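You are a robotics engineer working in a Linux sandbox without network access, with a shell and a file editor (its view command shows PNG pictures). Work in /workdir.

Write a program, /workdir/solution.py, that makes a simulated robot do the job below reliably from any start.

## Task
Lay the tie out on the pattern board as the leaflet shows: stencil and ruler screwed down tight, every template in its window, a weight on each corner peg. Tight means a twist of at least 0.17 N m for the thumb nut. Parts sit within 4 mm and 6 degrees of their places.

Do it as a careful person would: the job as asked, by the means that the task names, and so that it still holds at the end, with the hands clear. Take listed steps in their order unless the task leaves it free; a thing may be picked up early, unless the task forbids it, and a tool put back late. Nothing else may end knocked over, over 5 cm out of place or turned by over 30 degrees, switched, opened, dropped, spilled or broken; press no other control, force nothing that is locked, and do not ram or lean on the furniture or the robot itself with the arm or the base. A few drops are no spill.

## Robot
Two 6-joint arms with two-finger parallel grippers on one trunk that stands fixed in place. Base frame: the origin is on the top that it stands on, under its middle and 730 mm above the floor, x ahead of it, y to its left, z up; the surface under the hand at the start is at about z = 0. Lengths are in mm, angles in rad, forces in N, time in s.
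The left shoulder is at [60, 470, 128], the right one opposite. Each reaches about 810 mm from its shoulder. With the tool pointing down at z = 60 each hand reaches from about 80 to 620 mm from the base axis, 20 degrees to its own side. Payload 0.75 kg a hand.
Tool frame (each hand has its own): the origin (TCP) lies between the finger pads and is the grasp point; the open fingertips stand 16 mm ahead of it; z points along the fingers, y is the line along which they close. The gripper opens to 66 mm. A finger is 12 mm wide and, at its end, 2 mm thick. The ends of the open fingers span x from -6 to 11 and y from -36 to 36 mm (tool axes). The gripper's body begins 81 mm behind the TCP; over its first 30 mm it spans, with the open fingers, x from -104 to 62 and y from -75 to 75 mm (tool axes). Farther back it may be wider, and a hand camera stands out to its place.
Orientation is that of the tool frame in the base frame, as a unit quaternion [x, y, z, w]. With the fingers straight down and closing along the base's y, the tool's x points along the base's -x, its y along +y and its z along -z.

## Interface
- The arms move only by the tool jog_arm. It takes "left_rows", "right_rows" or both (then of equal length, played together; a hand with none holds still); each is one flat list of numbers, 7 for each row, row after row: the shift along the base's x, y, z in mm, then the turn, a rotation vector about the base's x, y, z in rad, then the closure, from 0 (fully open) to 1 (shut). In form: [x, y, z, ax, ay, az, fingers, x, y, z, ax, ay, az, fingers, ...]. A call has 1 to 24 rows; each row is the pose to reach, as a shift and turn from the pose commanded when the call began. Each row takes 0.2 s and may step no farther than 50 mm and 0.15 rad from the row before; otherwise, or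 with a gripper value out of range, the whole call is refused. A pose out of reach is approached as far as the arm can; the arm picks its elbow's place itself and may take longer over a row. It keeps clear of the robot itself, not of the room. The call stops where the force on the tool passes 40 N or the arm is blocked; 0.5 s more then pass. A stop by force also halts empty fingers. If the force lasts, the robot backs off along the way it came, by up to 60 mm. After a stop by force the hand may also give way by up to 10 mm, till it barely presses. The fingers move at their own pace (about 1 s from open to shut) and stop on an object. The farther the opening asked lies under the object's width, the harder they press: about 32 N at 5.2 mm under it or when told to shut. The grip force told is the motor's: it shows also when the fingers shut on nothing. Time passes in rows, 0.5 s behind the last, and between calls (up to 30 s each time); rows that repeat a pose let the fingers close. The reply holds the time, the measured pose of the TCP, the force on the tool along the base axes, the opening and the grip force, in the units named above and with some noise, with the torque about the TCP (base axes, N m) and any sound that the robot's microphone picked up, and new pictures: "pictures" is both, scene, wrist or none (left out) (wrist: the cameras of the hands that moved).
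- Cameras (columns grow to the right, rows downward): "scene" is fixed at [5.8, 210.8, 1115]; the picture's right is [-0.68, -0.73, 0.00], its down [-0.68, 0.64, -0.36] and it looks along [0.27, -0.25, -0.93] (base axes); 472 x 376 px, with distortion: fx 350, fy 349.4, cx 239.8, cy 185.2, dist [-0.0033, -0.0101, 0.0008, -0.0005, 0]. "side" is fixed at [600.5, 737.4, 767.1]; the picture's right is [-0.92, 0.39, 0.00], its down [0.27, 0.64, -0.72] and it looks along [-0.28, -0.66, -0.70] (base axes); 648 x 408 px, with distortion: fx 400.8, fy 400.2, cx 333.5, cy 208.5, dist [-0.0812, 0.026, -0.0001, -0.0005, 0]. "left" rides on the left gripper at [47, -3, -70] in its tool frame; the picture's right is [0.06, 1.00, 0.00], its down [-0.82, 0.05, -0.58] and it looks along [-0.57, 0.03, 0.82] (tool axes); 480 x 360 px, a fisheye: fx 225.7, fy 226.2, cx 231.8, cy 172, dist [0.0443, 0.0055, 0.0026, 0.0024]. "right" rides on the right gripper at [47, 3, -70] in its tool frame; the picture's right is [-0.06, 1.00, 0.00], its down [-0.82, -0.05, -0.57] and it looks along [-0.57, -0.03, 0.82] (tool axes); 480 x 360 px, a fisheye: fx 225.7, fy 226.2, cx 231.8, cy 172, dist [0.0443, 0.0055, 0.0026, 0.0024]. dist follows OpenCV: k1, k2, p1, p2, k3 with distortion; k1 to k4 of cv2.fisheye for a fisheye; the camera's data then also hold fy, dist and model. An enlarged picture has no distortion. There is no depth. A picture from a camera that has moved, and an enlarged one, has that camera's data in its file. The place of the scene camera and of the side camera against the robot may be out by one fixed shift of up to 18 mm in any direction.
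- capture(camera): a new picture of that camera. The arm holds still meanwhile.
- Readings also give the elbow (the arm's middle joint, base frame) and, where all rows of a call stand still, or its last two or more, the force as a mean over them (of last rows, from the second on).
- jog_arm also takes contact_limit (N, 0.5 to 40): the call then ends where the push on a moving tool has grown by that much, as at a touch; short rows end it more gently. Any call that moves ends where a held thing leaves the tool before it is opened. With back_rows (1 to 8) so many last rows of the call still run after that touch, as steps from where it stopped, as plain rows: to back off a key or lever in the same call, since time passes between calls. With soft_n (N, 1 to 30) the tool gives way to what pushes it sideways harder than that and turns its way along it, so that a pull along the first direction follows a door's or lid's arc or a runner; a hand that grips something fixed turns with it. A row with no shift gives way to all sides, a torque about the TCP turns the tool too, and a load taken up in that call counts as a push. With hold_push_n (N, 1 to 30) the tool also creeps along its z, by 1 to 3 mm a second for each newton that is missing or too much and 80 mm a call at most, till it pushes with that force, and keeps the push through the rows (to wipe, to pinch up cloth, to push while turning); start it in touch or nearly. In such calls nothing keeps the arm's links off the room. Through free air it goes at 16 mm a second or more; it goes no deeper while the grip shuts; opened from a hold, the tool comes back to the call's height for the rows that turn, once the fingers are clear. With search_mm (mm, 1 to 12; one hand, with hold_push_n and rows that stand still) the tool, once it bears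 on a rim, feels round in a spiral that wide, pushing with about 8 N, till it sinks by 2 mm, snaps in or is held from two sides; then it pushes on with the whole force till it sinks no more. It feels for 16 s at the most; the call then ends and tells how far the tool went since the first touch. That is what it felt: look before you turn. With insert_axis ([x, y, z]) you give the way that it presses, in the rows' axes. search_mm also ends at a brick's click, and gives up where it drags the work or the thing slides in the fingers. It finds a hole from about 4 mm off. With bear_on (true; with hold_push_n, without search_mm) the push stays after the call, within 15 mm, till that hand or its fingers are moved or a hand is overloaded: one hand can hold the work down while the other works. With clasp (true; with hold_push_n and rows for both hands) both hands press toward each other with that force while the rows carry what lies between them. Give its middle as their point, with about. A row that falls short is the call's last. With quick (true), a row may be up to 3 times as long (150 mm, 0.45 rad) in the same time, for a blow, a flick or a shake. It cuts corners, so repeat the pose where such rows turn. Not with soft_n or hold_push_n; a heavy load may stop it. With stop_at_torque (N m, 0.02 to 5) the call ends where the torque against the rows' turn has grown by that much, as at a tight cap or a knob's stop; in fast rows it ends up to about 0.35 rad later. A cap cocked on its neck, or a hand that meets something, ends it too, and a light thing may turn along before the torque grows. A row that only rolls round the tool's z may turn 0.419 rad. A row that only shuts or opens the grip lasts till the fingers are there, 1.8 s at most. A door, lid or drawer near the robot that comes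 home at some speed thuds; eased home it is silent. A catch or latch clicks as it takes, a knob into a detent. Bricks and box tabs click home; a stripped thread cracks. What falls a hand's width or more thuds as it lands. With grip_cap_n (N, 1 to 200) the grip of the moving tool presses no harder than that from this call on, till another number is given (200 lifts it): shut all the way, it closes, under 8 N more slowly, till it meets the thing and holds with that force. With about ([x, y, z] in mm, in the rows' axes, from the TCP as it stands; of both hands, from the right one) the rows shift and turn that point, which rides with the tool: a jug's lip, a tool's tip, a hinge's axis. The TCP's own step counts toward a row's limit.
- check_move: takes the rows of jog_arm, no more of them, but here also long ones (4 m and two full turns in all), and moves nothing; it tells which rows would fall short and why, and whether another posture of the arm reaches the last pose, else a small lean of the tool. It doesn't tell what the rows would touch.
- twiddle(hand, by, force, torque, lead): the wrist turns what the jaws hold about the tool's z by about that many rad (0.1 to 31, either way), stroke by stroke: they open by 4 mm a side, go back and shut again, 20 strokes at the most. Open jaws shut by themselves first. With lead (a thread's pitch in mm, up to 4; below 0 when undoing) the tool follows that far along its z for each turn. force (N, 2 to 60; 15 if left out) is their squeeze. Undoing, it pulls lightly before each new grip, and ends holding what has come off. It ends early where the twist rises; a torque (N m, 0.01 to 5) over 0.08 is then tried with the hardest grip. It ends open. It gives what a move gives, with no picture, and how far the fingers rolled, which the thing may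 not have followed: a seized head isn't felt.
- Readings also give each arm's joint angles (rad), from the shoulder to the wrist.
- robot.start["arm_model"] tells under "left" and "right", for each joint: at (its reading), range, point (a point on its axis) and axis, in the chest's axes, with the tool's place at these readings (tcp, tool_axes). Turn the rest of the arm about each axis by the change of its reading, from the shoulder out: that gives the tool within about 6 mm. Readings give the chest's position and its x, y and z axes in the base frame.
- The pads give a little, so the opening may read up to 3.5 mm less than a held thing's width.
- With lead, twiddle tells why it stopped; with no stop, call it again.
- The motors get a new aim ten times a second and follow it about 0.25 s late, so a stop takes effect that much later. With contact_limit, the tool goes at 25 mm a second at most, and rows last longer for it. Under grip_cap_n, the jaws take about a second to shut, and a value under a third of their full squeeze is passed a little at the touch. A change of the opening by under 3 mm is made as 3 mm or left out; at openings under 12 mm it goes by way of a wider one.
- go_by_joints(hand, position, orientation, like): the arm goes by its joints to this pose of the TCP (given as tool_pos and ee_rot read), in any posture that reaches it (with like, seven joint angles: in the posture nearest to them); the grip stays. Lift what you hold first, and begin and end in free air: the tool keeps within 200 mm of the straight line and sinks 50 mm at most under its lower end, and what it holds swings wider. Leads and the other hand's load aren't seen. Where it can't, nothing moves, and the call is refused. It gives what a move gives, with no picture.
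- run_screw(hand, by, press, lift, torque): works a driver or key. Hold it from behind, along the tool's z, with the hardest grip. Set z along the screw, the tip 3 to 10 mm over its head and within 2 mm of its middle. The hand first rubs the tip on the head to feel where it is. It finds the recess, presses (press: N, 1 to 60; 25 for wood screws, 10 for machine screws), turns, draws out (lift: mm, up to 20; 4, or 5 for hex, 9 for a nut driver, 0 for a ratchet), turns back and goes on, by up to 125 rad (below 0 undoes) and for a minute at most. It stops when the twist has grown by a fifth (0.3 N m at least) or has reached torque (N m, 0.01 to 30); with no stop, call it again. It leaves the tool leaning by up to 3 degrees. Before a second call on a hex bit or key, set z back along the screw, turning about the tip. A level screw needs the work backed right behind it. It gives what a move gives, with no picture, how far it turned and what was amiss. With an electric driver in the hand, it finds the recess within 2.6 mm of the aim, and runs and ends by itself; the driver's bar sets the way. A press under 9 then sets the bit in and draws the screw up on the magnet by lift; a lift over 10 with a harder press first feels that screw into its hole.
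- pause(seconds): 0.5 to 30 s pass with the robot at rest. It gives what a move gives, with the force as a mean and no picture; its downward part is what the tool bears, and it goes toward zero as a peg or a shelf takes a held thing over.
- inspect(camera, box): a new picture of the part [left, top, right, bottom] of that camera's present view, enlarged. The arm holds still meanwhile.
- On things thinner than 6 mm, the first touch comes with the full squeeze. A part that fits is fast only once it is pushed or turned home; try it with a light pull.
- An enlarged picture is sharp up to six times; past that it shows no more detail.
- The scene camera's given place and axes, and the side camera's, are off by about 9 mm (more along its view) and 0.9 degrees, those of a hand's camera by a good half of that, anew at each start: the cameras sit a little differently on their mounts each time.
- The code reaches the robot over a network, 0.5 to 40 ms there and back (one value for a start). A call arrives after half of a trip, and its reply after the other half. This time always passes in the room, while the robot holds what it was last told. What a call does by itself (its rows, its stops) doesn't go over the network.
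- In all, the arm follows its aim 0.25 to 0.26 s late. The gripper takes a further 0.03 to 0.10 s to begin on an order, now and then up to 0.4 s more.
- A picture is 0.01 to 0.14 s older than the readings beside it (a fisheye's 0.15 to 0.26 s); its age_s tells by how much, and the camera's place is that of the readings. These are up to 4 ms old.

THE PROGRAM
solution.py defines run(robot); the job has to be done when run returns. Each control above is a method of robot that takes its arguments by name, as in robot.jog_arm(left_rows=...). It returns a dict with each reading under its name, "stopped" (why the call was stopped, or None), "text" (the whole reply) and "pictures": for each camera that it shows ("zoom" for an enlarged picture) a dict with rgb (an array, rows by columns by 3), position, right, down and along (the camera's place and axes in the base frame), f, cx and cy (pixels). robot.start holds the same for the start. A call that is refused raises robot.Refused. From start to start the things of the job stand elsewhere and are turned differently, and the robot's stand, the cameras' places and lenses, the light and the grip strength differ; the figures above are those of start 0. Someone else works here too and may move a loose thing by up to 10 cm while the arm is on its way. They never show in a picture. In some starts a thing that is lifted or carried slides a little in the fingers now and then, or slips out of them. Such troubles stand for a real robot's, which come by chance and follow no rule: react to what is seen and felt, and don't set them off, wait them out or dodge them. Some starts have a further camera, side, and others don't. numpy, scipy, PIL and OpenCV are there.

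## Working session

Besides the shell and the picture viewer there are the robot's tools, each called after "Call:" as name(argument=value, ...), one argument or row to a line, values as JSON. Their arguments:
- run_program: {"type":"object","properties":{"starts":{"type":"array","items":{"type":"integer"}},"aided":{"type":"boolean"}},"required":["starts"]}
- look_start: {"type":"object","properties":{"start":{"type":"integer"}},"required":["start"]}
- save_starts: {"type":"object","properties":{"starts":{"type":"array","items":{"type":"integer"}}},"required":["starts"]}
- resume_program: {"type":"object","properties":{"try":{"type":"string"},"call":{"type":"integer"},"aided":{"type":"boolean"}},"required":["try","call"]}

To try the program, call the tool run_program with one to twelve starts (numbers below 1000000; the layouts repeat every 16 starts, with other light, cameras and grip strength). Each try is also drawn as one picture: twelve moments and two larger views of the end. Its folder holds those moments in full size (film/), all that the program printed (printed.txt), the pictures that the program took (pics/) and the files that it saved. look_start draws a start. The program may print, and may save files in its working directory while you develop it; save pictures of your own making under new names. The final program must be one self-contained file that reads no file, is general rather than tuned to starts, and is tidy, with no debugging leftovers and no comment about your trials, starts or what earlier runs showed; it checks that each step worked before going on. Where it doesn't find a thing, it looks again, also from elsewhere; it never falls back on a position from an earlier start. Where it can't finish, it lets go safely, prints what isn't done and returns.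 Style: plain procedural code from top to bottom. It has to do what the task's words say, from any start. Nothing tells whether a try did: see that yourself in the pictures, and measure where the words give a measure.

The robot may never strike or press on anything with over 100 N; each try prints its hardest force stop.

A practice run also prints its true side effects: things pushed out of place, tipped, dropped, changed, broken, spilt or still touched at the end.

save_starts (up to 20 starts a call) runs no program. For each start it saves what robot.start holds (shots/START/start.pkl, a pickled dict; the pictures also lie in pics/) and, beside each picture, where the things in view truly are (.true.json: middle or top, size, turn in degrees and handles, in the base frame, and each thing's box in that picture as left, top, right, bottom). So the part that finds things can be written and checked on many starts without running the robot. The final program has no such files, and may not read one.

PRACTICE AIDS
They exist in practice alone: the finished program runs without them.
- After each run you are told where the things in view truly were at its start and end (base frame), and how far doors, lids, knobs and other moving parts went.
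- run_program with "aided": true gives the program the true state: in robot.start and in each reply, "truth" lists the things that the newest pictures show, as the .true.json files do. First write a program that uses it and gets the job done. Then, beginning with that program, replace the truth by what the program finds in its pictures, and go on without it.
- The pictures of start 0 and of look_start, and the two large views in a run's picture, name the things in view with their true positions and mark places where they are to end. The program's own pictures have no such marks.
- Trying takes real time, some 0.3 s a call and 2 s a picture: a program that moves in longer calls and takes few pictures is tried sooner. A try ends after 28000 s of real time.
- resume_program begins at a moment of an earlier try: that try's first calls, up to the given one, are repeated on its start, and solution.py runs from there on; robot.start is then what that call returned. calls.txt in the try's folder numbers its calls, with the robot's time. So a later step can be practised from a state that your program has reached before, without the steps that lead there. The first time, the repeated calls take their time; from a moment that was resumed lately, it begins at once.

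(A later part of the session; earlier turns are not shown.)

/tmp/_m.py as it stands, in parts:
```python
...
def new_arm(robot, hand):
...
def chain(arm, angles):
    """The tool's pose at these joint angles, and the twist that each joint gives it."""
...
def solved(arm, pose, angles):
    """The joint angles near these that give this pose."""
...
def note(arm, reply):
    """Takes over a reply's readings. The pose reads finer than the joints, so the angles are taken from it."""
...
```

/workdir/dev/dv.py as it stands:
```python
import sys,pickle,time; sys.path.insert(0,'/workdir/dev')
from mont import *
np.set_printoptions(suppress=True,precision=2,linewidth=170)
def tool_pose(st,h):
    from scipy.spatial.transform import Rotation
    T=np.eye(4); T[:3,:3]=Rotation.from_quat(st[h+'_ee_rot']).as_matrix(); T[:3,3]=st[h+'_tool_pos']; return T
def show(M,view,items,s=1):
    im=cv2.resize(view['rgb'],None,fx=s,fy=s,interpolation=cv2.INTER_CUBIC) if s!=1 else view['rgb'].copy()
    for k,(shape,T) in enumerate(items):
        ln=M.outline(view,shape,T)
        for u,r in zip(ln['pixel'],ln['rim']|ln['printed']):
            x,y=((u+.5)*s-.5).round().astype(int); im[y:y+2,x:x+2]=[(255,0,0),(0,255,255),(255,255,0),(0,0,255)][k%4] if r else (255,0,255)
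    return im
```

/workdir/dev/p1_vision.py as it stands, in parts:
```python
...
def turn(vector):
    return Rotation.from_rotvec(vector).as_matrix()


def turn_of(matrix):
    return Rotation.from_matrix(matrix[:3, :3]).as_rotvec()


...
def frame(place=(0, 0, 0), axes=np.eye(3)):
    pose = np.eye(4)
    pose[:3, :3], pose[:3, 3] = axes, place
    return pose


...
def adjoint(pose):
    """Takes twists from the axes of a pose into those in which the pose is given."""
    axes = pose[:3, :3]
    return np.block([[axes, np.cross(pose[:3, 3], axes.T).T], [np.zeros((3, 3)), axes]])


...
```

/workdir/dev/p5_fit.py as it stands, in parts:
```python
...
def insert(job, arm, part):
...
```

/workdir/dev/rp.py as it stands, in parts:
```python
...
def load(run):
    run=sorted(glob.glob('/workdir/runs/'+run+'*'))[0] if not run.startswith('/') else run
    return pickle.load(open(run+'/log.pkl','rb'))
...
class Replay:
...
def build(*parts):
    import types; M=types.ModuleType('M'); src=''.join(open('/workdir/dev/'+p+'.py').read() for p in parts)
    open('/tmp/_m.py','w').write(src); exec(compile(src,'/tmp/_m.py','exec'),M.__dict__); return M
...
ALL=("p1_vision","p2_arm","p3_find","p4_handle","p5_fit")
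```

```bash
cd /workdir && head -110 runs/020_start3/printed.txt | cut -c1-150; grep "tap\|verify.*True\|hold True" runs/021_start3/printed.txt | cut -c1-170
```

```text
restored left 0.2
restored right 2.34
[0] INSTALL nut left 0.0 False 24.7 0.0
[4] locate nut 0.81 65 0.35 [125.79 157.16   0.28] [-0.71 -2.5  -3.99] 0.05
[6] at grip True [0.84 0.31 0.1  0.37]
[7] closed 23.8 [0.78 0.55 0.02 0.19]
[13] hold True 0.95 76 0.47 [-0.05  0.69  0.1 ] [-0.02 -0.01 -0.09]
[13] hold False 0.96 77 0.48 [-0.06  0.83  0.36] [ 0.07 -0.33  0.11]
[13] sighted board 0.65 105 [ 0.01 -0.14  0.06] [-0.17 -0.01 -0.05]
[25] tap 8 [ 1.47 -0.85 15.82 -1.1   0.38  0.02] [ 0.82  0.57 13.2  -1.47 -0.11  0.02] -2.5:0.0 -2.5:3.7 -2.6:7.3
[36] tap 7 [-0.2  -0.52 14.77 -0.07 -0.29 -0.08] [-0.4  -0.3   9.21 -0.25 -0.59  0.04] -2.2:0.0 -5.6:1.3
[37] stroke [-0.69  0.06  9.61] 1.8 -2.67 23.8 0.04 6.2  
[40]   back [1.58 1.59 6.99] 2.2 2.69 37.0 -0.01 0.0  
[41]   nut 0.99 [-0.38  0.36  7.77] [([331.0, 70.0, 47.0], 97.0, [40.0, 55.0])]
[43]   shut 2 [-0.57  0.12  3.67] 0.64 2.69 24.1 -0.02 -0.1  
[44] stroke [-0.93  0.67  7.02] 2.16 -2.67 24.1 0.06 2.5  
[47]   back [0.45 2.42 4.49] 2.63 2.69 37.3 -0.01 -1.4  
[48]   nut 1.0 [-2.73  1.6   7.06] [([329.0, 72.0, 46.0], 161.0, [39.0, 54.0])]
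[50]   shut 2 [0.54 1.12 4.82] 1.11 2.69 24.1 -0.02 0.5  
[51] stroke [-3.51  1.57  7.52] 2.38 -2.67 24.1 0.08 3.9  
[54]   back [-1.94  2.4   6.14] 2.54 2.7 37.3 -0.01 -0.4  
[55]   nut 0.08 [ 0.18 -1.36  6.57] [([325.0, 75.0, 46.0], -135.0, [38.0, 53.0])]
[57]   shut 2 [-3.08 -2.17  5.68] 0.77 2.7 23.4 0.04 0.7  
[58] stroke [2.06 0.32 4.01] 1.84 -2.67 23.1 0.11 2.1  
[61]   back [3.04 1.77 2.36] 2.26 2.69 37.0 0.0 -0.6  
[62]   nut 0.92 [-3.6   2.57  5.55] [([325.0, 75.0, 45.0], -49.0, [37.0, 52.0])]
[64]   shut 2 [ 0.28 -0.47  5.17] 0.21 2.7 24.1 0.0 -0.5  
[65] stroke [-0.42  1.88  5.55] 1.7 -2.68 24.1 0.04 -0.1  
[68]   back [1.03 2.72 4.74] 1.76 2.69 37.0 -0.05 -1.2  
[69]   nut 0.99 [-2.04  2.11  4.57] [([323.0, 77.0, 44.0], 4.0, [37.0, 52.0])]
[71]   shut 2 [0.13 0.69 5.23] 0.24 2.69 24.4 -0.03 0.2  
[72] stroke [-1.73  1.32  6.88] 1.68 -2.68 24.4 0.03 2.9  
[75]   back [-1.17  2.79  5.27] 1.92 2.68 36.6 -0.04 -0.9  
[76]   nut 0.99 [-2.06  2.02  3.93] [([321.0, 79.0, 43.0], 59.0, [36.0, 51.0])]
[78]   shut 2 [-0.49  0.06  5.98] 0.62 2.68 24.1 -0.06 -0.2  
[79] stroke [-3.44  4.46  5.8 ] 2.62 -2.67 24.4 0.06 1.7  
[82]   back [-2.04  4.94  4.02] 2.56 2.68 37.3 -0.03 -0.2  
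[83]   nut 0.12 [-1.18  0.34  3.78] [([319.0, 83.0, 42.0], 117.0, [35.0, 50.0])]
[86]   shut 3 [-1.68 -2.12  4.72] 0.46 2.67 22.8 0.0 0.4  
[87] stroke [2.7  0.82 2.93] 2.6 -2.68 23.1 0.05 1.2  
[90]   back [4.24 2.09 1.01] 2.68 2.68 37.3 -0.05 -1.1  
[91]   nut 0.92 [-2.28  3.56  2.03] [([319.0, 83.0, 42.0], -177.0, [34.0, 49.0])]
[94]   shut 3 [-0.1   0.73  5.55] 0.88 2.67 24.4 0.0 0.7  
  [95] STOPPED stopped in row 4 (left hand): the torque grew by the amount asked; the commanded pose is now the measured one
[95] stroke [5.23 5.45 6.48] 1.33 1.57 24.1 -0.13 4.0 stopped in row 4 (left hand):  
[98]   back [5.22 5.23 6.57] 1.19 1.51 37.0 0.05 0.0  
[99]   nut 0.99 [-1.79  1.48  1.46] [([318.0, 83.0, 41.0], 161.0, [34.0, 49.0])]
[103]   shut 4 [ 0.55 -0.46  5.7 ] 0.14 1.52 24.1 0.01 -0.4  
[104]    q6 1.487 1.493 0.2 24.1 [ 0.6  -0.43 23.54] 
[105]    q6 1.447 1.461 0.25 24.1 [ 0.6  -0.44 23.54] 
[106]    q6 1.407 1.412 0.21 24.1 [ 0.49 -0.53 23.52] 
[107]    q6 1.367 1.380 0.23 24.1 [ 0.7  -0.34 23.64] 
[108]    q6 1.327 1.332 0.19 24.1 [ 0.89 -0.24 23.64] 
[109]    q6 1.287 1.290 0.13 24.1 [ 0.75 -0.3  23.68] 
[110]    q6 1.247 1.251 0.14 24.1 [ 0.75 -0.31 23.78] 
[111]    q6 1.207 1.207 0.11 23.8 [ 0.65 -0.3  23.88] 
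[112]    q6 1.127 1.122 0.17 23.8 [ 0.11 -0.46 23.8 ] 
[113]    q6 1.047 1.051 0.23 23.8 [ 0.01 -0.46 23.9 ] 
[114]    q6 0.967 0.963 0.21 23.8 [-0.19 -0.35 24.  ] 
[115]    q6 0.887 0.882 0.12 23.8 [-0.66 -0.15 24.22] 
[116]    q6 0.807 0.803 0.16 23.8 [-1.17  0.07 24.3 ] 
[117]    q6 0.727 0.719 0.19 23.8 [-1.57 -0.02 24.38] 
[118]    q6 0.647 0.637 0.2 23.8 [-1.88  0.2  24.46] 
[119]    q6 0.567 0.559 0.11 23.4 [-2.25  1.04 24.59] 
[120]    q6 0.447 0.430 0.16 23.1 [-3.53  2.27 24.61] 
[121]    q6 0.327 0.311 0.04 22.4 [-3.99  3.52 24.65] 
[122]    q6 0.207 0.195 0.23 21.8 [-4.58  4.74 24.76] 
[123]    q6 0.087 0.072 0.03 20.5 [-4.64  6.26 24.83] 
[124]    q6 -0.033 -0.045 0.09 19.1 [-4.62  7.6  24.97] 
[125]    q6 -0.153 -0.173 0.03 17.2 [-3.43  9.94 25.03] 
  [126] STOPPED stopped in row 2 (left hand): the held thing left the tool; the commanded pose is now the measured one
[128]   back [-21.09   6.25  12.08] 6.84 1.51 36.6 -0.13 0.0  
[129]   nut 0.98 [-0.88 -0.15  2.5 ] [([318.0, 83.0, 41.0], 154.0, [34.0, 49.0])]
[133]   shut 4 [ 0.76 -0.38  5.66] 1.19 1.53 23.8 0.11 1.1  
[134]    q6 1.485 1.504 0.27 23.8 [ 0.65 -0.38 23.54] 
[135]    q6 1.445 1.461 0.22 23.8 [ 0.39 -0.39 23.58] 
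[136]    q6 1.405 1.418 0.26 23.8 [ 0.08 -0.49 23.46] 
[137]    q6 1.365 1.381 0.2 23.8 [-0.35 -0.48 23.52] 
[138]    q6 1.325 1.332 0.2 24.1 [-0.56 -0.26 23.6 ] 
[139]    q6 1.285 1.294 0.12 23.8 [-0.96 -0.24 23.58] 
[140]    q6 1.245 1.253 0.11 23.8 [-1.65 -0.14 23.49] 
[141]    q6 1.205 1.209 0.12 23.4 [-2.17 -0.13 23.45] 
[142]    q6 1.125 1.134 0.2 23.4 [-2.76 -0.51 23.44] 
[143]    q6 1.045 1.046 0.11 23.1 [-3.83  0.21 23.46] 
[144]    q6 0.965 0.969 0.15 22.4 [-4.71  0.61 23.37] 
[145]    q6 0.885 0.886 0.05 21.8 [-5.58  1.24 23.38] 
[146]    q6 0.805 0.804 0.09 21.1 [-6.57  1.96 23.39] 
[147]    q6 0.725 0.729 0.13 20.5 [-7.04  2.86 23.53] 
[148]    q6 0.645 0.648 0.16 19.5 [-7.61  3.69 23.55] 
[149]    q6 0.565 0.572 0.23 18.8 [-8.3   4.61 23.37] 
[150]    q6 0.445 0.452 0.26 17.2 [-8.3   5.85 23.87] 
[151]    q6 0.325 0.325 0.16 14.5 [-7.97  7.67 23.95] 
[152]    q6 0.205 0.205 0.16 11.6 [-7.17  9.4  24.19] 
[153]    q6 0.085 0.084 0.07 7.6 [-6.2  10.64 24.49] 
  [154] STOPPED stopped in row 2 (left hand): the held thing left the tool; the commanded pose is now the measured one
[154]    q6 -0.044 -0.044 -0.03 0.0 [-4.94 11.05 25.07] 
[155]    q6 -0.164 -0.162 0.03 0.0 [-6.26 10.68 24.81] 
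[158]   back [-19.25   5.58   8.52] 5.07 1.5 37.0 -0.13 -1.4  
[159]   nut 0.93 [ 2.54 -1.72  2.35] [([320.0, 81.0, 41.0], 152.0, [34.0, 49.0])]
[166]   shut 7 [-0.88 -2.44  5.32] 0.68 1.49 23.8 0.04 -0.4  
[172] sighted board 0.86 171 [-10.01  12.22  -0.08] [-0.14  0.16  0.68]
[172] verify nut True 0.74 50 0.4 [0.43 0.55 0.08] [ 0.03 -0.02  0.03]
[172] verify nut False 0.97 64 0.53 [-0.69 -0.51  3.05] [-2.12 -0.07  2.17]
[13] hold True 1.0 95 0.62 [ 1.1   0.29 -1.27] [-0.67 -2.87 -0.35]
[25] tap 6 [-0.22  0.49 10.31  0.34 -0.14  0.04] [-1.62  0.16  3.33  0.1   0.2   0.1 ] -0.4:-0.6 -3.0:0.8 -6.6:0.5 -6.7:0.7 -7.0:6.8
[36] tap 2 [ 0.51  0.45 11.77  0.61 -0.38 -0.15] [ 1.1  -2.14  0.87 -0.31 -0.38 -0.2 ] -3.0:0.6 -6.3:0.4 -7.4:1.1 -10.7:-0.3 -10.8:3.1 -10.9:3.6 -10.9:6.1
[42] verify blue True 0.8 98 0.48 [ 1.66 -1.74 -0.23] [-0.    0.08  0.15]
[74] hold True 0.83 49 0.45 [ 0.24  0.47 -0.07] [-0.08  0.    0.16]
[88] tap 8 [ 0.78 -0.18 11.09 -0.12 -0.1  -0.14] [-0.55  0.97  2.54  0.69  0.55 -0.16] -1.4:0.3 -3.6:0.1 -5.0:1.8 -8.5:2.5 -8.6:6.5
[102] tap 5 [ 0.73 -0.23 10.83 -0.53 -0.5  -0.03] [-0.02 -0.61 -1.19  0.03  0.07  0.15] -0.1:1.2 -3.9:-0.9 -4.5:0.9 -5.5:1.4 -8.7:2.9 -9.8:2.2 -12.1:3.7
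[108] verify red True 1.0 91 0.51 [ 0.05 -0.23 -0.22] [-0.01 -0.   -0.12]
[143] hold True 1.0 88 0.64 [-0.16  0.49 -0.1 ] [-0.01  0.05 -0.31]
[157] tap 8 [-0.13  0.18 10.41  0.5  -0.19  0.06] [-0.41  0.14  0.08  0.04  0.15  0.04] -0.7:0.0 -2.3:0.4 -6.5:1.1 -7.8:1.2 -10.3:2.3
[163] verify orange True 1.0 120 0.72 [ 0.55  0.53 -0.21] [0.02 0.1  0.02]
[176] hold True 0.92 74 0.55 [ 0.15  0.06 -0.1 ] [ 0.03  0.1  -0.45]
[191] tap 8 [-0.12 -0.32  9.83  0.44 -0.08  0.22] [-0.73 -0.28  4.29  0.32  0.15  0.21] -1.2:0.8 -1.4:0.5 -3.7:1.4 -5.4:3.7 -5.4:4.2 -5.5:8.4
[206] tap 7 [ 1.02  0.93 10.69  0.68 -0.63 -0.12] [-0.05 -0.68  0.51 -0.13 -0.06 -0.24] -1.3:0.8 -1.6:0.4 -5.3:-0.7 -6.7:2.2 -8.8:0.9 -10.2:2.3
[212] verify purple True 1.0 111 0.66 [-0.28 -0.55 -0.24] [-0.03  0.1  -0.17]
[246] hold True 0.98 66 0.68 [ 0.29 -0.31  0.07] [-0.    0.    0.02]
[263] tap 9 [ 0.79 -1.88 11.62  0.36  0.12 -0.01] [-0.28 -1.44  0.72  0.94  0.47 -0.08] -1.4:-0.2 -2.4:1.4 -5.3:0.4 -8.3:-0.6 -10.7:0.6 -11.0:2.0 -10.9:5.5
[269] verify yellow True 1.0 78 0.67 [-0.1  -1.81 -0.01] [ 0.03  0.02 -0.57]
[306] hold True 0.92 54 0.47 [ 0.24  1.01 -0.13] [-0.05  0.01  0.67]
[313] tap 2 [ 1.12 -0.91  9.19 -0.34 -0.8  -0.04] [-1.09 -0.15 -0.16  0.06 -0.05 -0.01] -2.9:1.5 -5.8:0.7 -7.3:1.5 -9.4:3.6
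[319] verify teal True 0.81 60 0.44 [-0.16  0.49  0.06] [-0.02 -0.    0.07]
[356] hold True 0.76 35 0.46 [0.38 0.82 0.17] [-0.08  0.    0.67]
[366] tap 4 [ 0.05 -0.36 10.78  0.25  0.49 -0.05] [-1.13  1.05  3.71  0.99  1.06 -0.24] -2.6:0.2 -3.4:-0.1 -7.0:0.4 -7.1:3.2 -7.1:7.4
[375] tap 3 [ 0.25 -0.5  10.98 -0.5  -0.21 -0.13] [-0.87  0.99  3.63  0.22  0.18 -0.  ] -2.0:1.8 -7.4:1.4 -7.4:2.9 -7.4:7.8
[385] tap 3 [-0.3  -0.13 10.65 -0.18 -0.07  0.05] [-0.14  0.82 -0.12  0.46  0.26  0.15] -0.5:0.9 -6.4:0.3 -7.1:2.0 -7.5:2.7 -10.8:2.3
[391] verify pink True 0.96 80 0.63 [ 0.4  -0.11  0.13] [-0.08  0.   -0.06]
```

```bash
cd /workdir && cat > dev/t44.py <<'E'
import sys; sys.path.insert(0,'/workdir/dev')
from rp import *
from numpy.linalg import inv,norm
M=build(*ALL)
L=load(sys.argv[1]); job=pickle.load(open('runs/017_start3/cp_p2.pkl','rb'))[1]; a=job.arms[0]
# absolute command: integrate all rows from start of run 017
L0=load('017')[:347]
C=tool_pose(L0[0]['r'],'left'); q=np.array(L0[0]['r']['left_joint angles'])[M.JOINTS]
print(a.twists[5],a.home)
for i,e in [(-1,e) for e in L0[1:]]+list(enumerate(L))[1:]:
    if e['name']=='jog_arm' and 'left_rows' in e['kw']:
        r=np.array(e['kw']['left_rows'][-7:]); C=M.frame(C[:3,3]+r[:3],M.turn(r[3:6])@C[:3,:3])
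        if e['r']['stopped']: C=tool_pose(e['r'],'left')
        if int(sys.argv[2])<=i<=int(sys.argv[3]):
            M.note(a,e['r']); qc=M.solved(a,C,a.angles); T=tool_pose(e['r'],'left')
            print(i,len(e['kw']['left_rows'])//7,'q',(a.angles*1000).round(0),'cmd-q',((qc-a.angles)*1000).round(0),'dp',(C-T)[:3,3].round(1),'F',e['r']['left_ft_force'],e['r']['left_gripper_width'])
E
python3 dev/t44.py 020 34 82
```

```text
[ 468.69 -389.58  -10.62    0.02   -0.      1.  ] [[ -1.     0.    -0.02 394.  ]
 [  0.     1.     0.   468.4 ]
 [  0.02   0.    -1.   201.8 ]
 [  0.     0.     0.     1.  ]]
34 3 q [ 954.  487. 1409.   79. 1216. 2491.] cmd-q [ -4. -22.  20.  12. -34.  -9.] dp [ 1.2 -1.8  5. ] F [1.3, -2.3, 0.0] 23.8
35 1 q [ 955.  490. 1410.   78. 1215. 2491.] cmd-q [ -4.  -9.  21.  14. -38. -10.] dp [ 1.  -1.9 -1. ] F [0.5, -0.6, 0.0] 23.8
36 1 q [ 955.  496. 1412.   78. 1209. 2494.] cmd-q [ -5.  -9.  19.  13. -32. -12.] dp [ 0.8 -1.3 -0.6] F [0.4, -0.4, 1.3] 23.8
37 13 q [  965.   514.  1389.    58.  1237. -2669.] cmd-q [  3. -19.  27. -12. -42.  -6.] dp [ 1.8 -0.7  1.7] F [1.0, -2.9, 6.2] 23.8
38 2 q [  971.   514.  1387.    43.  1243. -2655.] cmd-q [  7. -20.   7. -18. -25.  11.] dp [ 2.4 -3.1  7.4] F [-0.7, -0.1, -6.7] 24.1
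39 3 q [  972.   515.  1387.    38.  1252. -2655.] cmd-q [  6. -20.   8. -13. -35.  10.] dp [ 2.9 -4.9  7.6] F [-1.8, 1.4, -1.4] 37.0
40 14 q [ 961.  521. 1386.   54. 1239. 2694.] cmd-q [  3. -36.  26.   7. -42.   3.] dp [-0.5 -4.1 10.3] F [2.7, -2.9, 0.0] 37.0
42 3 q [ 962.  509. 1419.   61. 1194. 2695.] cmd-q [ -2. -37.  27.  11. -44. -10.] dp [ 1.1 -3.1 10.8] F [3.4, -5.2, -0.4] 37.0
43 3 q [ 963.  506. 1424.   63. 1190. 2694.] cmd-q [ -3. -34.  22.   9. -40.  -9.] dp [ 2.  -2.9 10.7] F [3.4, -5.2, -0.1] 24.1
44 14 q [  972.   511.  1404.    41.  1221. -2672.] cmd-q [  3. -32.  27.  -8. -53.  -2.] dp [ 2.6 -3.6  7.7] F [1.2, -2.4, 2.5] 24.1
45 2 q [  977.   511.  1403.    27.  1226. -2659.] cmd-q [  8. -22.   9. -20. -26.  12.] dp [ 2.1 -3.2  8.1] F [-0.6, -0.6, -4.9] 24.1
46 3 q [  978.   509.  1405.    22.  1232. -2659.] cmd-q [  7. -21.   8. -15. -32.  12.] dp [ 2.6 -4.9  7.9] F [0.1, 0.9, -0.7] 37.3
47 14 q [ 968.  518. 1401.   39. 1227. 2693.] cmd-q [  2. -38.  26.   7. -46.   3.] dp [ 0.2 -4.5 10.9] F [2.2, -2.5, -1.4] 37.3
49 3 q [ 969.  494. 1441.   53. 1181. 2689.] cmd-q [ -2. -33.  21.  11. -37.  -9.] dp [ 1.2 -3.1 10.3] F [2.4, -3.6, -1.6] 37.3
50 3 q [ 967.  492. 1443.   51. 1181. 2688.] cmd-q [ -1. -32.  19.  13. -37.  -9.] dp [ 0.6 -4.1 10.2] F [3.8, -3.7, 0.5] 24.1
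51 14 q [  980.   494.  1431.    36.  1212. -2671.] cmd-q [  1. -27.  19. -11. -53.  -4.] dp [ 4.9 -4.7  7.8] F [-1.1, -0.1, 3.9] 24.1
52 2 q [  986.   495.  1430.    21.  1220. -2657.] cmd-q [  7. -23.   8. -16. -28.  11.] dp [ 2.3 -4.1  8.7] F [-0.1, 0.9, -8.7] 24.4
53 3 q [  987.   494.  1425.    14.  1237. -2655.] cmd-q [  6. -22.  13.  -9. -44.  10.] dp [ 2.8 -5.9  7. ] F [-1.5, 1.3, 0.0] 37.3
54 14 q [ 976.  498. 1429.   36. 1213. 2698.] cmd-q [  2. -33.  22.   8. -38.  -2.] dp [ 0.  -3.7  9.9] F [2.0, -3.5, -0.4] 37.3
56 3 q [ 963.  500. 1426.   67. 1200. 2695.] cmd-q [ -7. -26.  23.  12. -45. -10.] dp [ 3.4 -2.2  6.2] F [0.8, -1.7, -0.2] 37.3
57 3 q [ 969.  499. 1428.   73. 1197. 2697.] cmd-q [-13. -25.  21.   6. -42. -11.] dp [ 6.5 -0.1  6.3] F [0.2, -2.6, 0.7] 23.4
58 14 q [  966.   512.  1413.    50.  1212. -2666.] cmd-q [  5. -31.  24. -11. -41.  -7.] dp [ 1.5 -2.7  8.3] F [1.6, -3.1, 2.1] 23.1
59 2 q [  973.   511.  1413.    33.  1212. -2650.] cmd-q [  6. -22.   8. -16. -23.  10.] dp [ 2.  -3.1  8.6] F [-0.1, -1.2, -0.4] 23.1
60 3 q [  973.   511.  1413.    29.  1224. -2650.] cmd-q [  6. -22.   9. -12. -35.  10.] dp [ 2.9 -5.1  8.4] F [-0.4, 1.1, 0.1] 37.0
61 14 q [ 963.  517. 1409.   50. 1219. 2691.] cmd-q [  1. -36.  25.   8. -46.   5.] dp [ 0.7 -4.3 10.3] F [2.2, -2.5, -0.6] 37.0
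63 2 q [ 964.  483. 1457.   69. 1178. 2699.] cmd-q [ -3. -35.  25.  17. -40. -13.] dp [ 0.4 -3.  10. ] F [3.1, -4.4, 0.0] 37.0
64 3 q [ 964.  481. 1460.   73. 1173. 2699.] cmd-q [ -4. -33.  22.  14. -36. -13.] dp [ 1.1 -2.5 10. ] F [4.3, -5.2, -0.5] 24.1
65 14 q [  971.   486.  1451.    50.  1197. -2676.] cmd-q [  4. -33.  21.  -4. -48.  -0.] dp [ 2.1 -5.  10. ] F [1.1, -1.4, -0.1] 24.1
66 2 q [  977.   486.  1450.    38.  1199. -2662.] cmd-q [  8. -26.  13. -17. -28.   9.] dp [ 1.5 -3.   8.6] F [0.2, -0.8, -0.6] 24.1
67 3 q [  977.   486.  1450.    36.  1207. -2663.] cmd-q [  8. -25.  12. -15. -36.  10.] dp [ 2.  -4.5  8.3] F [-0.6, 0.9, -1.2] 37.0
68 14 q [ 967.  489. 1449.   52. 1198. 2694.] cmd-q [  1. -33.  23.  10. -39.  -2.] dp [-0.2 -3.7  9.3] F [2.7, -3.7, -1.2] 37.0
70 3 q [ 968.  473. 1475.   68. 1170. 2696.] cmd-q [ -3. -36.  25.  15. -42. -17.] dp [ 1.  -2.9 10.2] F [2.8, -4.1, -0.4] 37.0
71 3 q [ 965.  469. 1480.   71. 1166. 2686.] cmd-q [ -0. -32.  20.  11. -38.  -7.] dp [ 0.7 -3.7  9.8] F [3.0, -3.8, 0.2] 24.4
72 14 q [  976.   473.  1468.    49.  1191. -2675.] cmd-q [  4. -31.  23.  -9. -52.  -2.] dp [ 2.8 -4.5  8.5] F [0.2, -0.3, 2.9] 24.4
73 2 q [  982.   473.  1468.    35.  1192. -2664.] cmd-q [  7. -25.  12. -16. -27.  11.] dp [ 1.5 -3.   8.5] F [1.2, -1.9, -5.4] 24.4
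74 3 q [  982.   473.  1467.    31.  1201. -2662.] cmd-q [  7. -26.  13. -12. -36.   9.] dp [ 2.  -4.4  8.4] F [-0.6, 0.6, -1.0] 36.6
75 14 q [ 972.  477. 1467.   54. 1196. 2682.] cmd-q [  1. -34.  23.   7. -43.   8.] dp [ 0.7 -4.2 10.1] F [1.8, -3.0, -0.9] 36.6
77 3 q [ 972.  461. 1491.   58. 1164. 2680.] cmd-q [ -4. -33.  25.  17. -42. -17.] dp [ 1.  -3.   9.2] F [2.6, -4.9, -0.3] 36.6
78 3 q [ 972.  459. 1495.   60. 1160. 2679.] cmd-q [ -4. -31.  21.  15. -39. -16.] dp [ 1.3 -3.1  9.1] F [2.7, -4.9, -0.2] 24.1
79 14 q [  980.   464.  1488.    40.  1195. -2670.] cmd-q [  4. -32.  19.  -8. -64.  -8.] dp [ 4.6 -7.5  9.7] F [-0.6, 2.2, 1.7] 24.4
80 2 q [  985.   464.  1487.    28.  1198. -2659.] cmd-q [  8. -25.  13. -17. -30.  10.] dp [ 1.5 -3.1  8.1] F [0.8, -0.7, 0.3] 24.4
81 3 q [  985.   462.  1490.    23.  1204. -2658.] cmd-q [  7. -24.  11. -12. -36.  10.] dp [ 1.9 -5.1  8. ] F [-0.5, 0.9, -1.2] 37.3
82 14 q [ 974.  469. 1486.   47. 1195. 2680.] cmd-q [  2. -35.  24.   5. -38.  10.] dp [-0.1 -3.2  9.8] F [2.9, -4.0, -0.2] 37.3
```

```bash
cd /workdir && cat > dev/t45.py <<'E'
import sys; sys.path.insert(0,'/workdir/dev')
from rp import *
from numpy.linalg import inv,norm
M=build(*ALL)
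for run,H in (('017','left'),('013','left'),('013','right')):
  L=load(run)[:347]; a=M.new_arm(Replay(L),H); C=tool_pose(L[0]['r'],H); buf=[]; print(run,H)
  for i,e in list(enumerate(L))[1:]:
    if e['name']=='jog_arm' and H+'_rows' in e['kw']:
        r=np.array(e['kw'][H+'_rows'][-7:]); C=M.frame(C[:3,3]+r[:3],M.turn(r[3:6])@C[:3,:3])
        if e['r']['stopped']: C=tool_pose(e['r'],H); print(i,'STOP',e['r']['stopped'][:90])
        M.note(a,e['r']); qc=M.solved(a,C,a.angles)
        buf.append(np.r_[a.angles,(qc-a.angles)*1000])
        if len(buf)==(1 if i<3 else 14 if run=='017' else 6):
            b=np.array(buf); print(i,b[:,:6].mean(0).round(1),b[:,6:].mean(0).round(0),b[:,6:].std(0).round(0)); buf=[]
E
python3 dev/t45.py
```

```text
017 left
1 [-0.  -0.4  1.9 -0.   1.6 -0. ] [-3. -7. 14.  2. -3.  0.] [0. 0. 0. 0. 0. 0.]
23 [ 0.9  0.5  1.3  0.   1.3 -1. ] [  6. -15.   2. -10. -12.   7.] [ 4. 16. 21.  8. 22.  8.]
44 [0.9 0.5 1.3 0.1 1.3 1. ] [ -2. -12.   4.  14. -11.  -6.] [ 7. 13. 15. 11. 18. 12.]
116 [ 0.6 -0.1  1.9  0.1  1.3  0.5] [-3.  5. -1. 10. -4. -7.] [ 4.  9. 11.  6.  5.  4.]
133 [ 0.8  0.5  1.2  0.2  1.2 -0.5] [  6. -16. -18.  -9.   6.   7.] [ 5. 18. 11.  7.  7.  8.]
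148 [ 0.9  0.7  0.9  0.2  1.3 -0.6] [  8. -14. -21.  -9.   9.   8.] [ 1. 10.  3.  3.  4.  4.]
162 [ 0.9  0.7  0.9  0.2  1.3 -0.6] [  6. -14. -19. -11.   8.   8.] [ 1. 10.  3.  2.  5.  4.]
177 [ 0.9  0.7  1.   0.2  1.3 -0.6] [  7. -13. -22. -12.  12.  10.] [1. 8. 5. 2. 5. 3.]
194 [ 1.1  0.7  1.1  0.1  1.3 -0.4] [  3.  -8. -21.  -7.  13.   7.] [ 3. 14.  6.  4.  4.  4.]
210 [ 1.1  0.8  0.8  0.1  1.5 -0.5] [  4. -10. -33.  -9.  16.   5.] [2. 9. 6. 2. 6. 2.]
225 [ 1.1  0.8  0.8  0.1  1.5 -0.5] [  3.  -6. -32.  -9.  18.   6.] [0. 9. 7. 1. 4. 3.]
240 [ 1.1  0.8  0.8  0.1  1.5 -0.5] [  4.  -3. -32.  -9.  18.   6.] [1. 9. 7. 2. 3. 2.]
254 [ 1.1  0.8  0.8  0.1  1.5 -0.5] [  6.  -6. -35.  -9.  20.   6.] [1. 9. 7. 2. 4. 2.]
269 [ 1.1  0.8  0.8  0.1  1.5 -0.5] [  8.  -4. -33.  -9.  20.   6.] [ 1. 10.  8.  2.  5.  3.]
284 [ 1.1  0.8  0.8  0.1  1.5 -0.5] [  6.  -2. -35. -10.  21.   8.] [ 2. 10.  5.  2.  4.  3.]
299 [ 1.1  0.8  0.9  0.   1.4 -0.5] [  2.  -4. -37.  -8.  20.   5.] [ 2. 12.  9.  4.  4.  4.]
317 [ 1.2  0.7  1.1  0.1  1.4 -0.4] [  1.  -2. -36.  -5.  21.   4.] [ 3. 12. 12.  3.  5.  4.]
331 [ 1.1  0.8  0.8  0.1  1.5 -0.5] [  2.   0. -42.  -8.  22.   5.] [ 1. 11.  6.  3.  5.  3.]
013 left
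1 [-0.  -0.4  1.9  0.   1.6 -0. ] [ 21. -14.  34. -24. -30.  26.] [0. 0. 0. 0. 0. 0.]
11 [ 0.9  0.4  1.4  0.   1.3 -0.2] [ 11.  -3.  -0. -28. -21.  19.] [ 3. 14.  8.  2.  4.  2.]
20 [ 0.9  0.5  1.3  0.1  1.3 -1.6] [  3. -19.  38.  -2. -64.  -3.] [ 7. 10. 16. 16. 21. 14.]
29 [ 0.9  0.4  1.3  0.1  1.3 -0.6] [ 14. -14.  23. -18. -39.  17.] [ 5. 19. 22. 13. 26. 11.]
38 [1.  0.4 1.3 0.  1.4 1.2] [ -1.  16. -16.   2.   2.   3.] [ 9. 11. 11. 15. 12.  9.]
47 [0.7 0.4 1.4 0.1 1.3 1.3] [ -2.   7. -10.   6.  -6.  -9.] [12. 14. 22. 22. 17. 17.]
85 [ 0.8 -0.1  1.6  0.1  1.6  0.8] [  3.   9.   9.  -7. -12.   1.] [ 4.  3. 11.  7.  4.  5.]
120 [ 0.5  0.   1.9  0.3  1.  -0.6] [ 15.   2.   8. -23. -40.  20.] [ 2. 12. 11. 13. 16. 14.]
127 [ 0.2  0.1  2.1  0.2  0.8 -0.5] [ 20.  17.   4. -42. -40.  47.] [2. 9. 4. 3. 3. 5.]
129 STOP stopped in row 4 (left hand): the held thing left the tool; the commanded pose is now the 
013 right
2 [-0.  -0.4  1.9  0.   1.6  0. ] [-4. -7.  9. -8. -6. -6.] [0. 0. 0. 0. 0. 0.]
55 [ 0.9  0.4  1.4  0.   1.3 -0.2] [  7.  -6. -12. -16.   1.  11.] [ 4. 10.  7.  2.  2.  4.]
64 [ 1.   0.3  1.5 -0.1  1.2  0.3] [  5.   1. -11.  -8.   6.   8.] [ 5. 10. 10. 10.  5.  7.]
73 [ 0.9  0.4  1.4 -0.1  1.2  1.4] [ -5.   1. -10.  19.  -2. -11.] [ 8. 15. 12. 11. 11.  9.]
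105 [ 0.6  0.1  1.5 -0.   1.5  0.5] [  1.   5. -11.  -1.   4.   1.] [ 2.  4. 10.  6.  6.  4.]
```

```bash
cd /workdir && cat > dev/t46.py <<'E'
import sys; sys.path.insert(0,'/workdir/dev')
from rp import *
from numpy.linalg import inv,norm
M=build(*ALL)
for run in ('017','013','012_start2','012_start7','012_start13','012_start17'):
 for H in ('left','right'):
  L=load(run)[:347]; a=M.new_arm(Replay(L),H); C=tool_pose(L[0]['r'],H); A=[];B=[];Q=[]
  for i,e in list(enumerate(L))[1:]:
    if e['name']=='jog_arm' and H+'_rows' in e['kw']:
        r=np.array(e['kw'][H+'_rows'][-7:]); C=M.frame(C[:3,3]+r[:3],M.turn(r[3:6])@C[:3,:3])
        if e['r']['stopped'] or i>110: break
        M.note(a,e['r']); qc=M.solved(a,C,a.angles); T,J=M.chain(a,a.angles); J=M.adjoint(M.frame(-T[:3,3]))@J
        E=np.zeros((6,6)); E[:3,:3]=np.eye(3); E[3:,3:]=T[:3,:3]/1000
        rad=norm((T[:3,3]-a.shoulder)[:2])/450
        A.append(np.c_[np.eye(6),1000*inv(J)@E]); B.append((qc-a.angles)*1000); Q.append(a.angles)
  A=np.vstack(A);B=np.concatenate(B); w=np.tile(1/np.array([4,10,6,3,4,5]),len(Q))
  P=np.diag([1/30]*6+[1/10]*3+[1/30]*3)
  x=np.linalg.lstsq(np.vstack([A*w[:,None],P]),np.r_[B*w,np.zeros(12)],rcond=None)[0]
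  T0=tool_pose(L[0]['r'],H)
  print(run,H,len(Q),'sag',x[:6].round(0),'C0 pos',x[6:9].round(1),'rot',x[9:].round(0),'res',(B-A@x).reshape(-1,6).std(0).round(0),'start tilt',(M.turn_of(inv(M.DOWN)@T0)*1000).round(0))
E
python3 dev/t46.py
```

```text
017 left 38 sag [ -1. -14. -12.   1.  -1.  -1.] C0 pos [-2.   0.  -5.9] rot [-0. 19.  0.] res [ 4. 12. 10.  4.  5.  4.] start tilt [-2. 20.  2.]
017 right 28 sag [ -1. -10. -11.   2.  -4.   0.] C0 pos [-0.6 -0.7 -2.5] rot [ 4. 15.  0.] res [ 6. 10.  8.  3.  4.  5.] start tilt [ 4. 18.  4.]
013 left 38 sag [ -1. -15. -15.   1.   5.   0.] C0 pos [  0.2  -0.6 -13.4] rot [-26.  13.  -0.] res [ 4. 10.  7.  3.  4.  5.] start tilt [-20.  10.   8.]
013 right 27 sag [  2. -12. -12.   0.  -2.   1.] C0 pos [-0.3 -1.3 -6.2] rot [12. 19.  1.] res [ 5. 10.  7.  3.  2.  5.] start tilt [10. 16. -2.]
012_start2 left 31 sag [  1. -18. -16.  -0.   6.   1.] C0 pos [-0.4  0.7 -7.6] rot [-1. 19. -2.] res [ 5. 11.  9.  4.  5.  5.] start tilt [-2. 20.  2.]
012_start2 right 55 sag [  1. -17. -15.  -1.   7.   1.] C0 pos [ 0.  -0.6 -8.5] rot [ 4. 20.  1.] res [3. 9. 7. 3. 5. 5.] start tilt [ 6. 18. -2.]
012_start7 left 31 sag [ -1. -18. -13.   1.   4.  -1.] C0 pos [ -0.2  -0.9 -12.3] rot [-22.  15.   0.] res [ 4. 11.  8.  2.  4.  6.] start tilt [-20.  12.   8.]
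012_start7 right 55 sag [ -0. -22.  -7.  -0.   0.   0.] C0 pos [-0.5  0.6 -7.7] rot [ 8. 18.  0.] res [ 3. 11.  6.  3.  5.  6.] start tilt [ 8. 18. -4.]
012_start13 left 31 sag [ -4. -15. -13.   1.   1.  -2.] C0 pos [ -1.1  -1.4 -11.7] rot [-25.  10.   2.] res [ 5. 11.  8.  3.  4.  5.] start tilt [-20.  10.   8.]
012_start13 right 55 sag [  1. -19.  -8.  -2.   2.   1.] C0 pos [-0.1  0.8 -5.8] rot [ 0. 18.  1.] res [ 4. 10.  7.  3.  4.  5.] start tilt [ 4. 16.  0.]
012_start17 left 31 sag [ -0. -17. -19.   0.   7.   1.] C0 pos [ -0.5   0.  -13.9] rot [-24.  12.  -1.] res [ 5. 12. 10.  3.  6.  6.] start tilt [-20.  10.   8.]
012_start17 right 55 sag [ -1. -18. -17.   0.  10.  -1.] C0 pos [ 0.1  0.1 -8.7] rot [ 4. 17. -1.] res [ 3. 10.  7.  3.  5.  5.] start tilt [ 6. 20. -4.]
```

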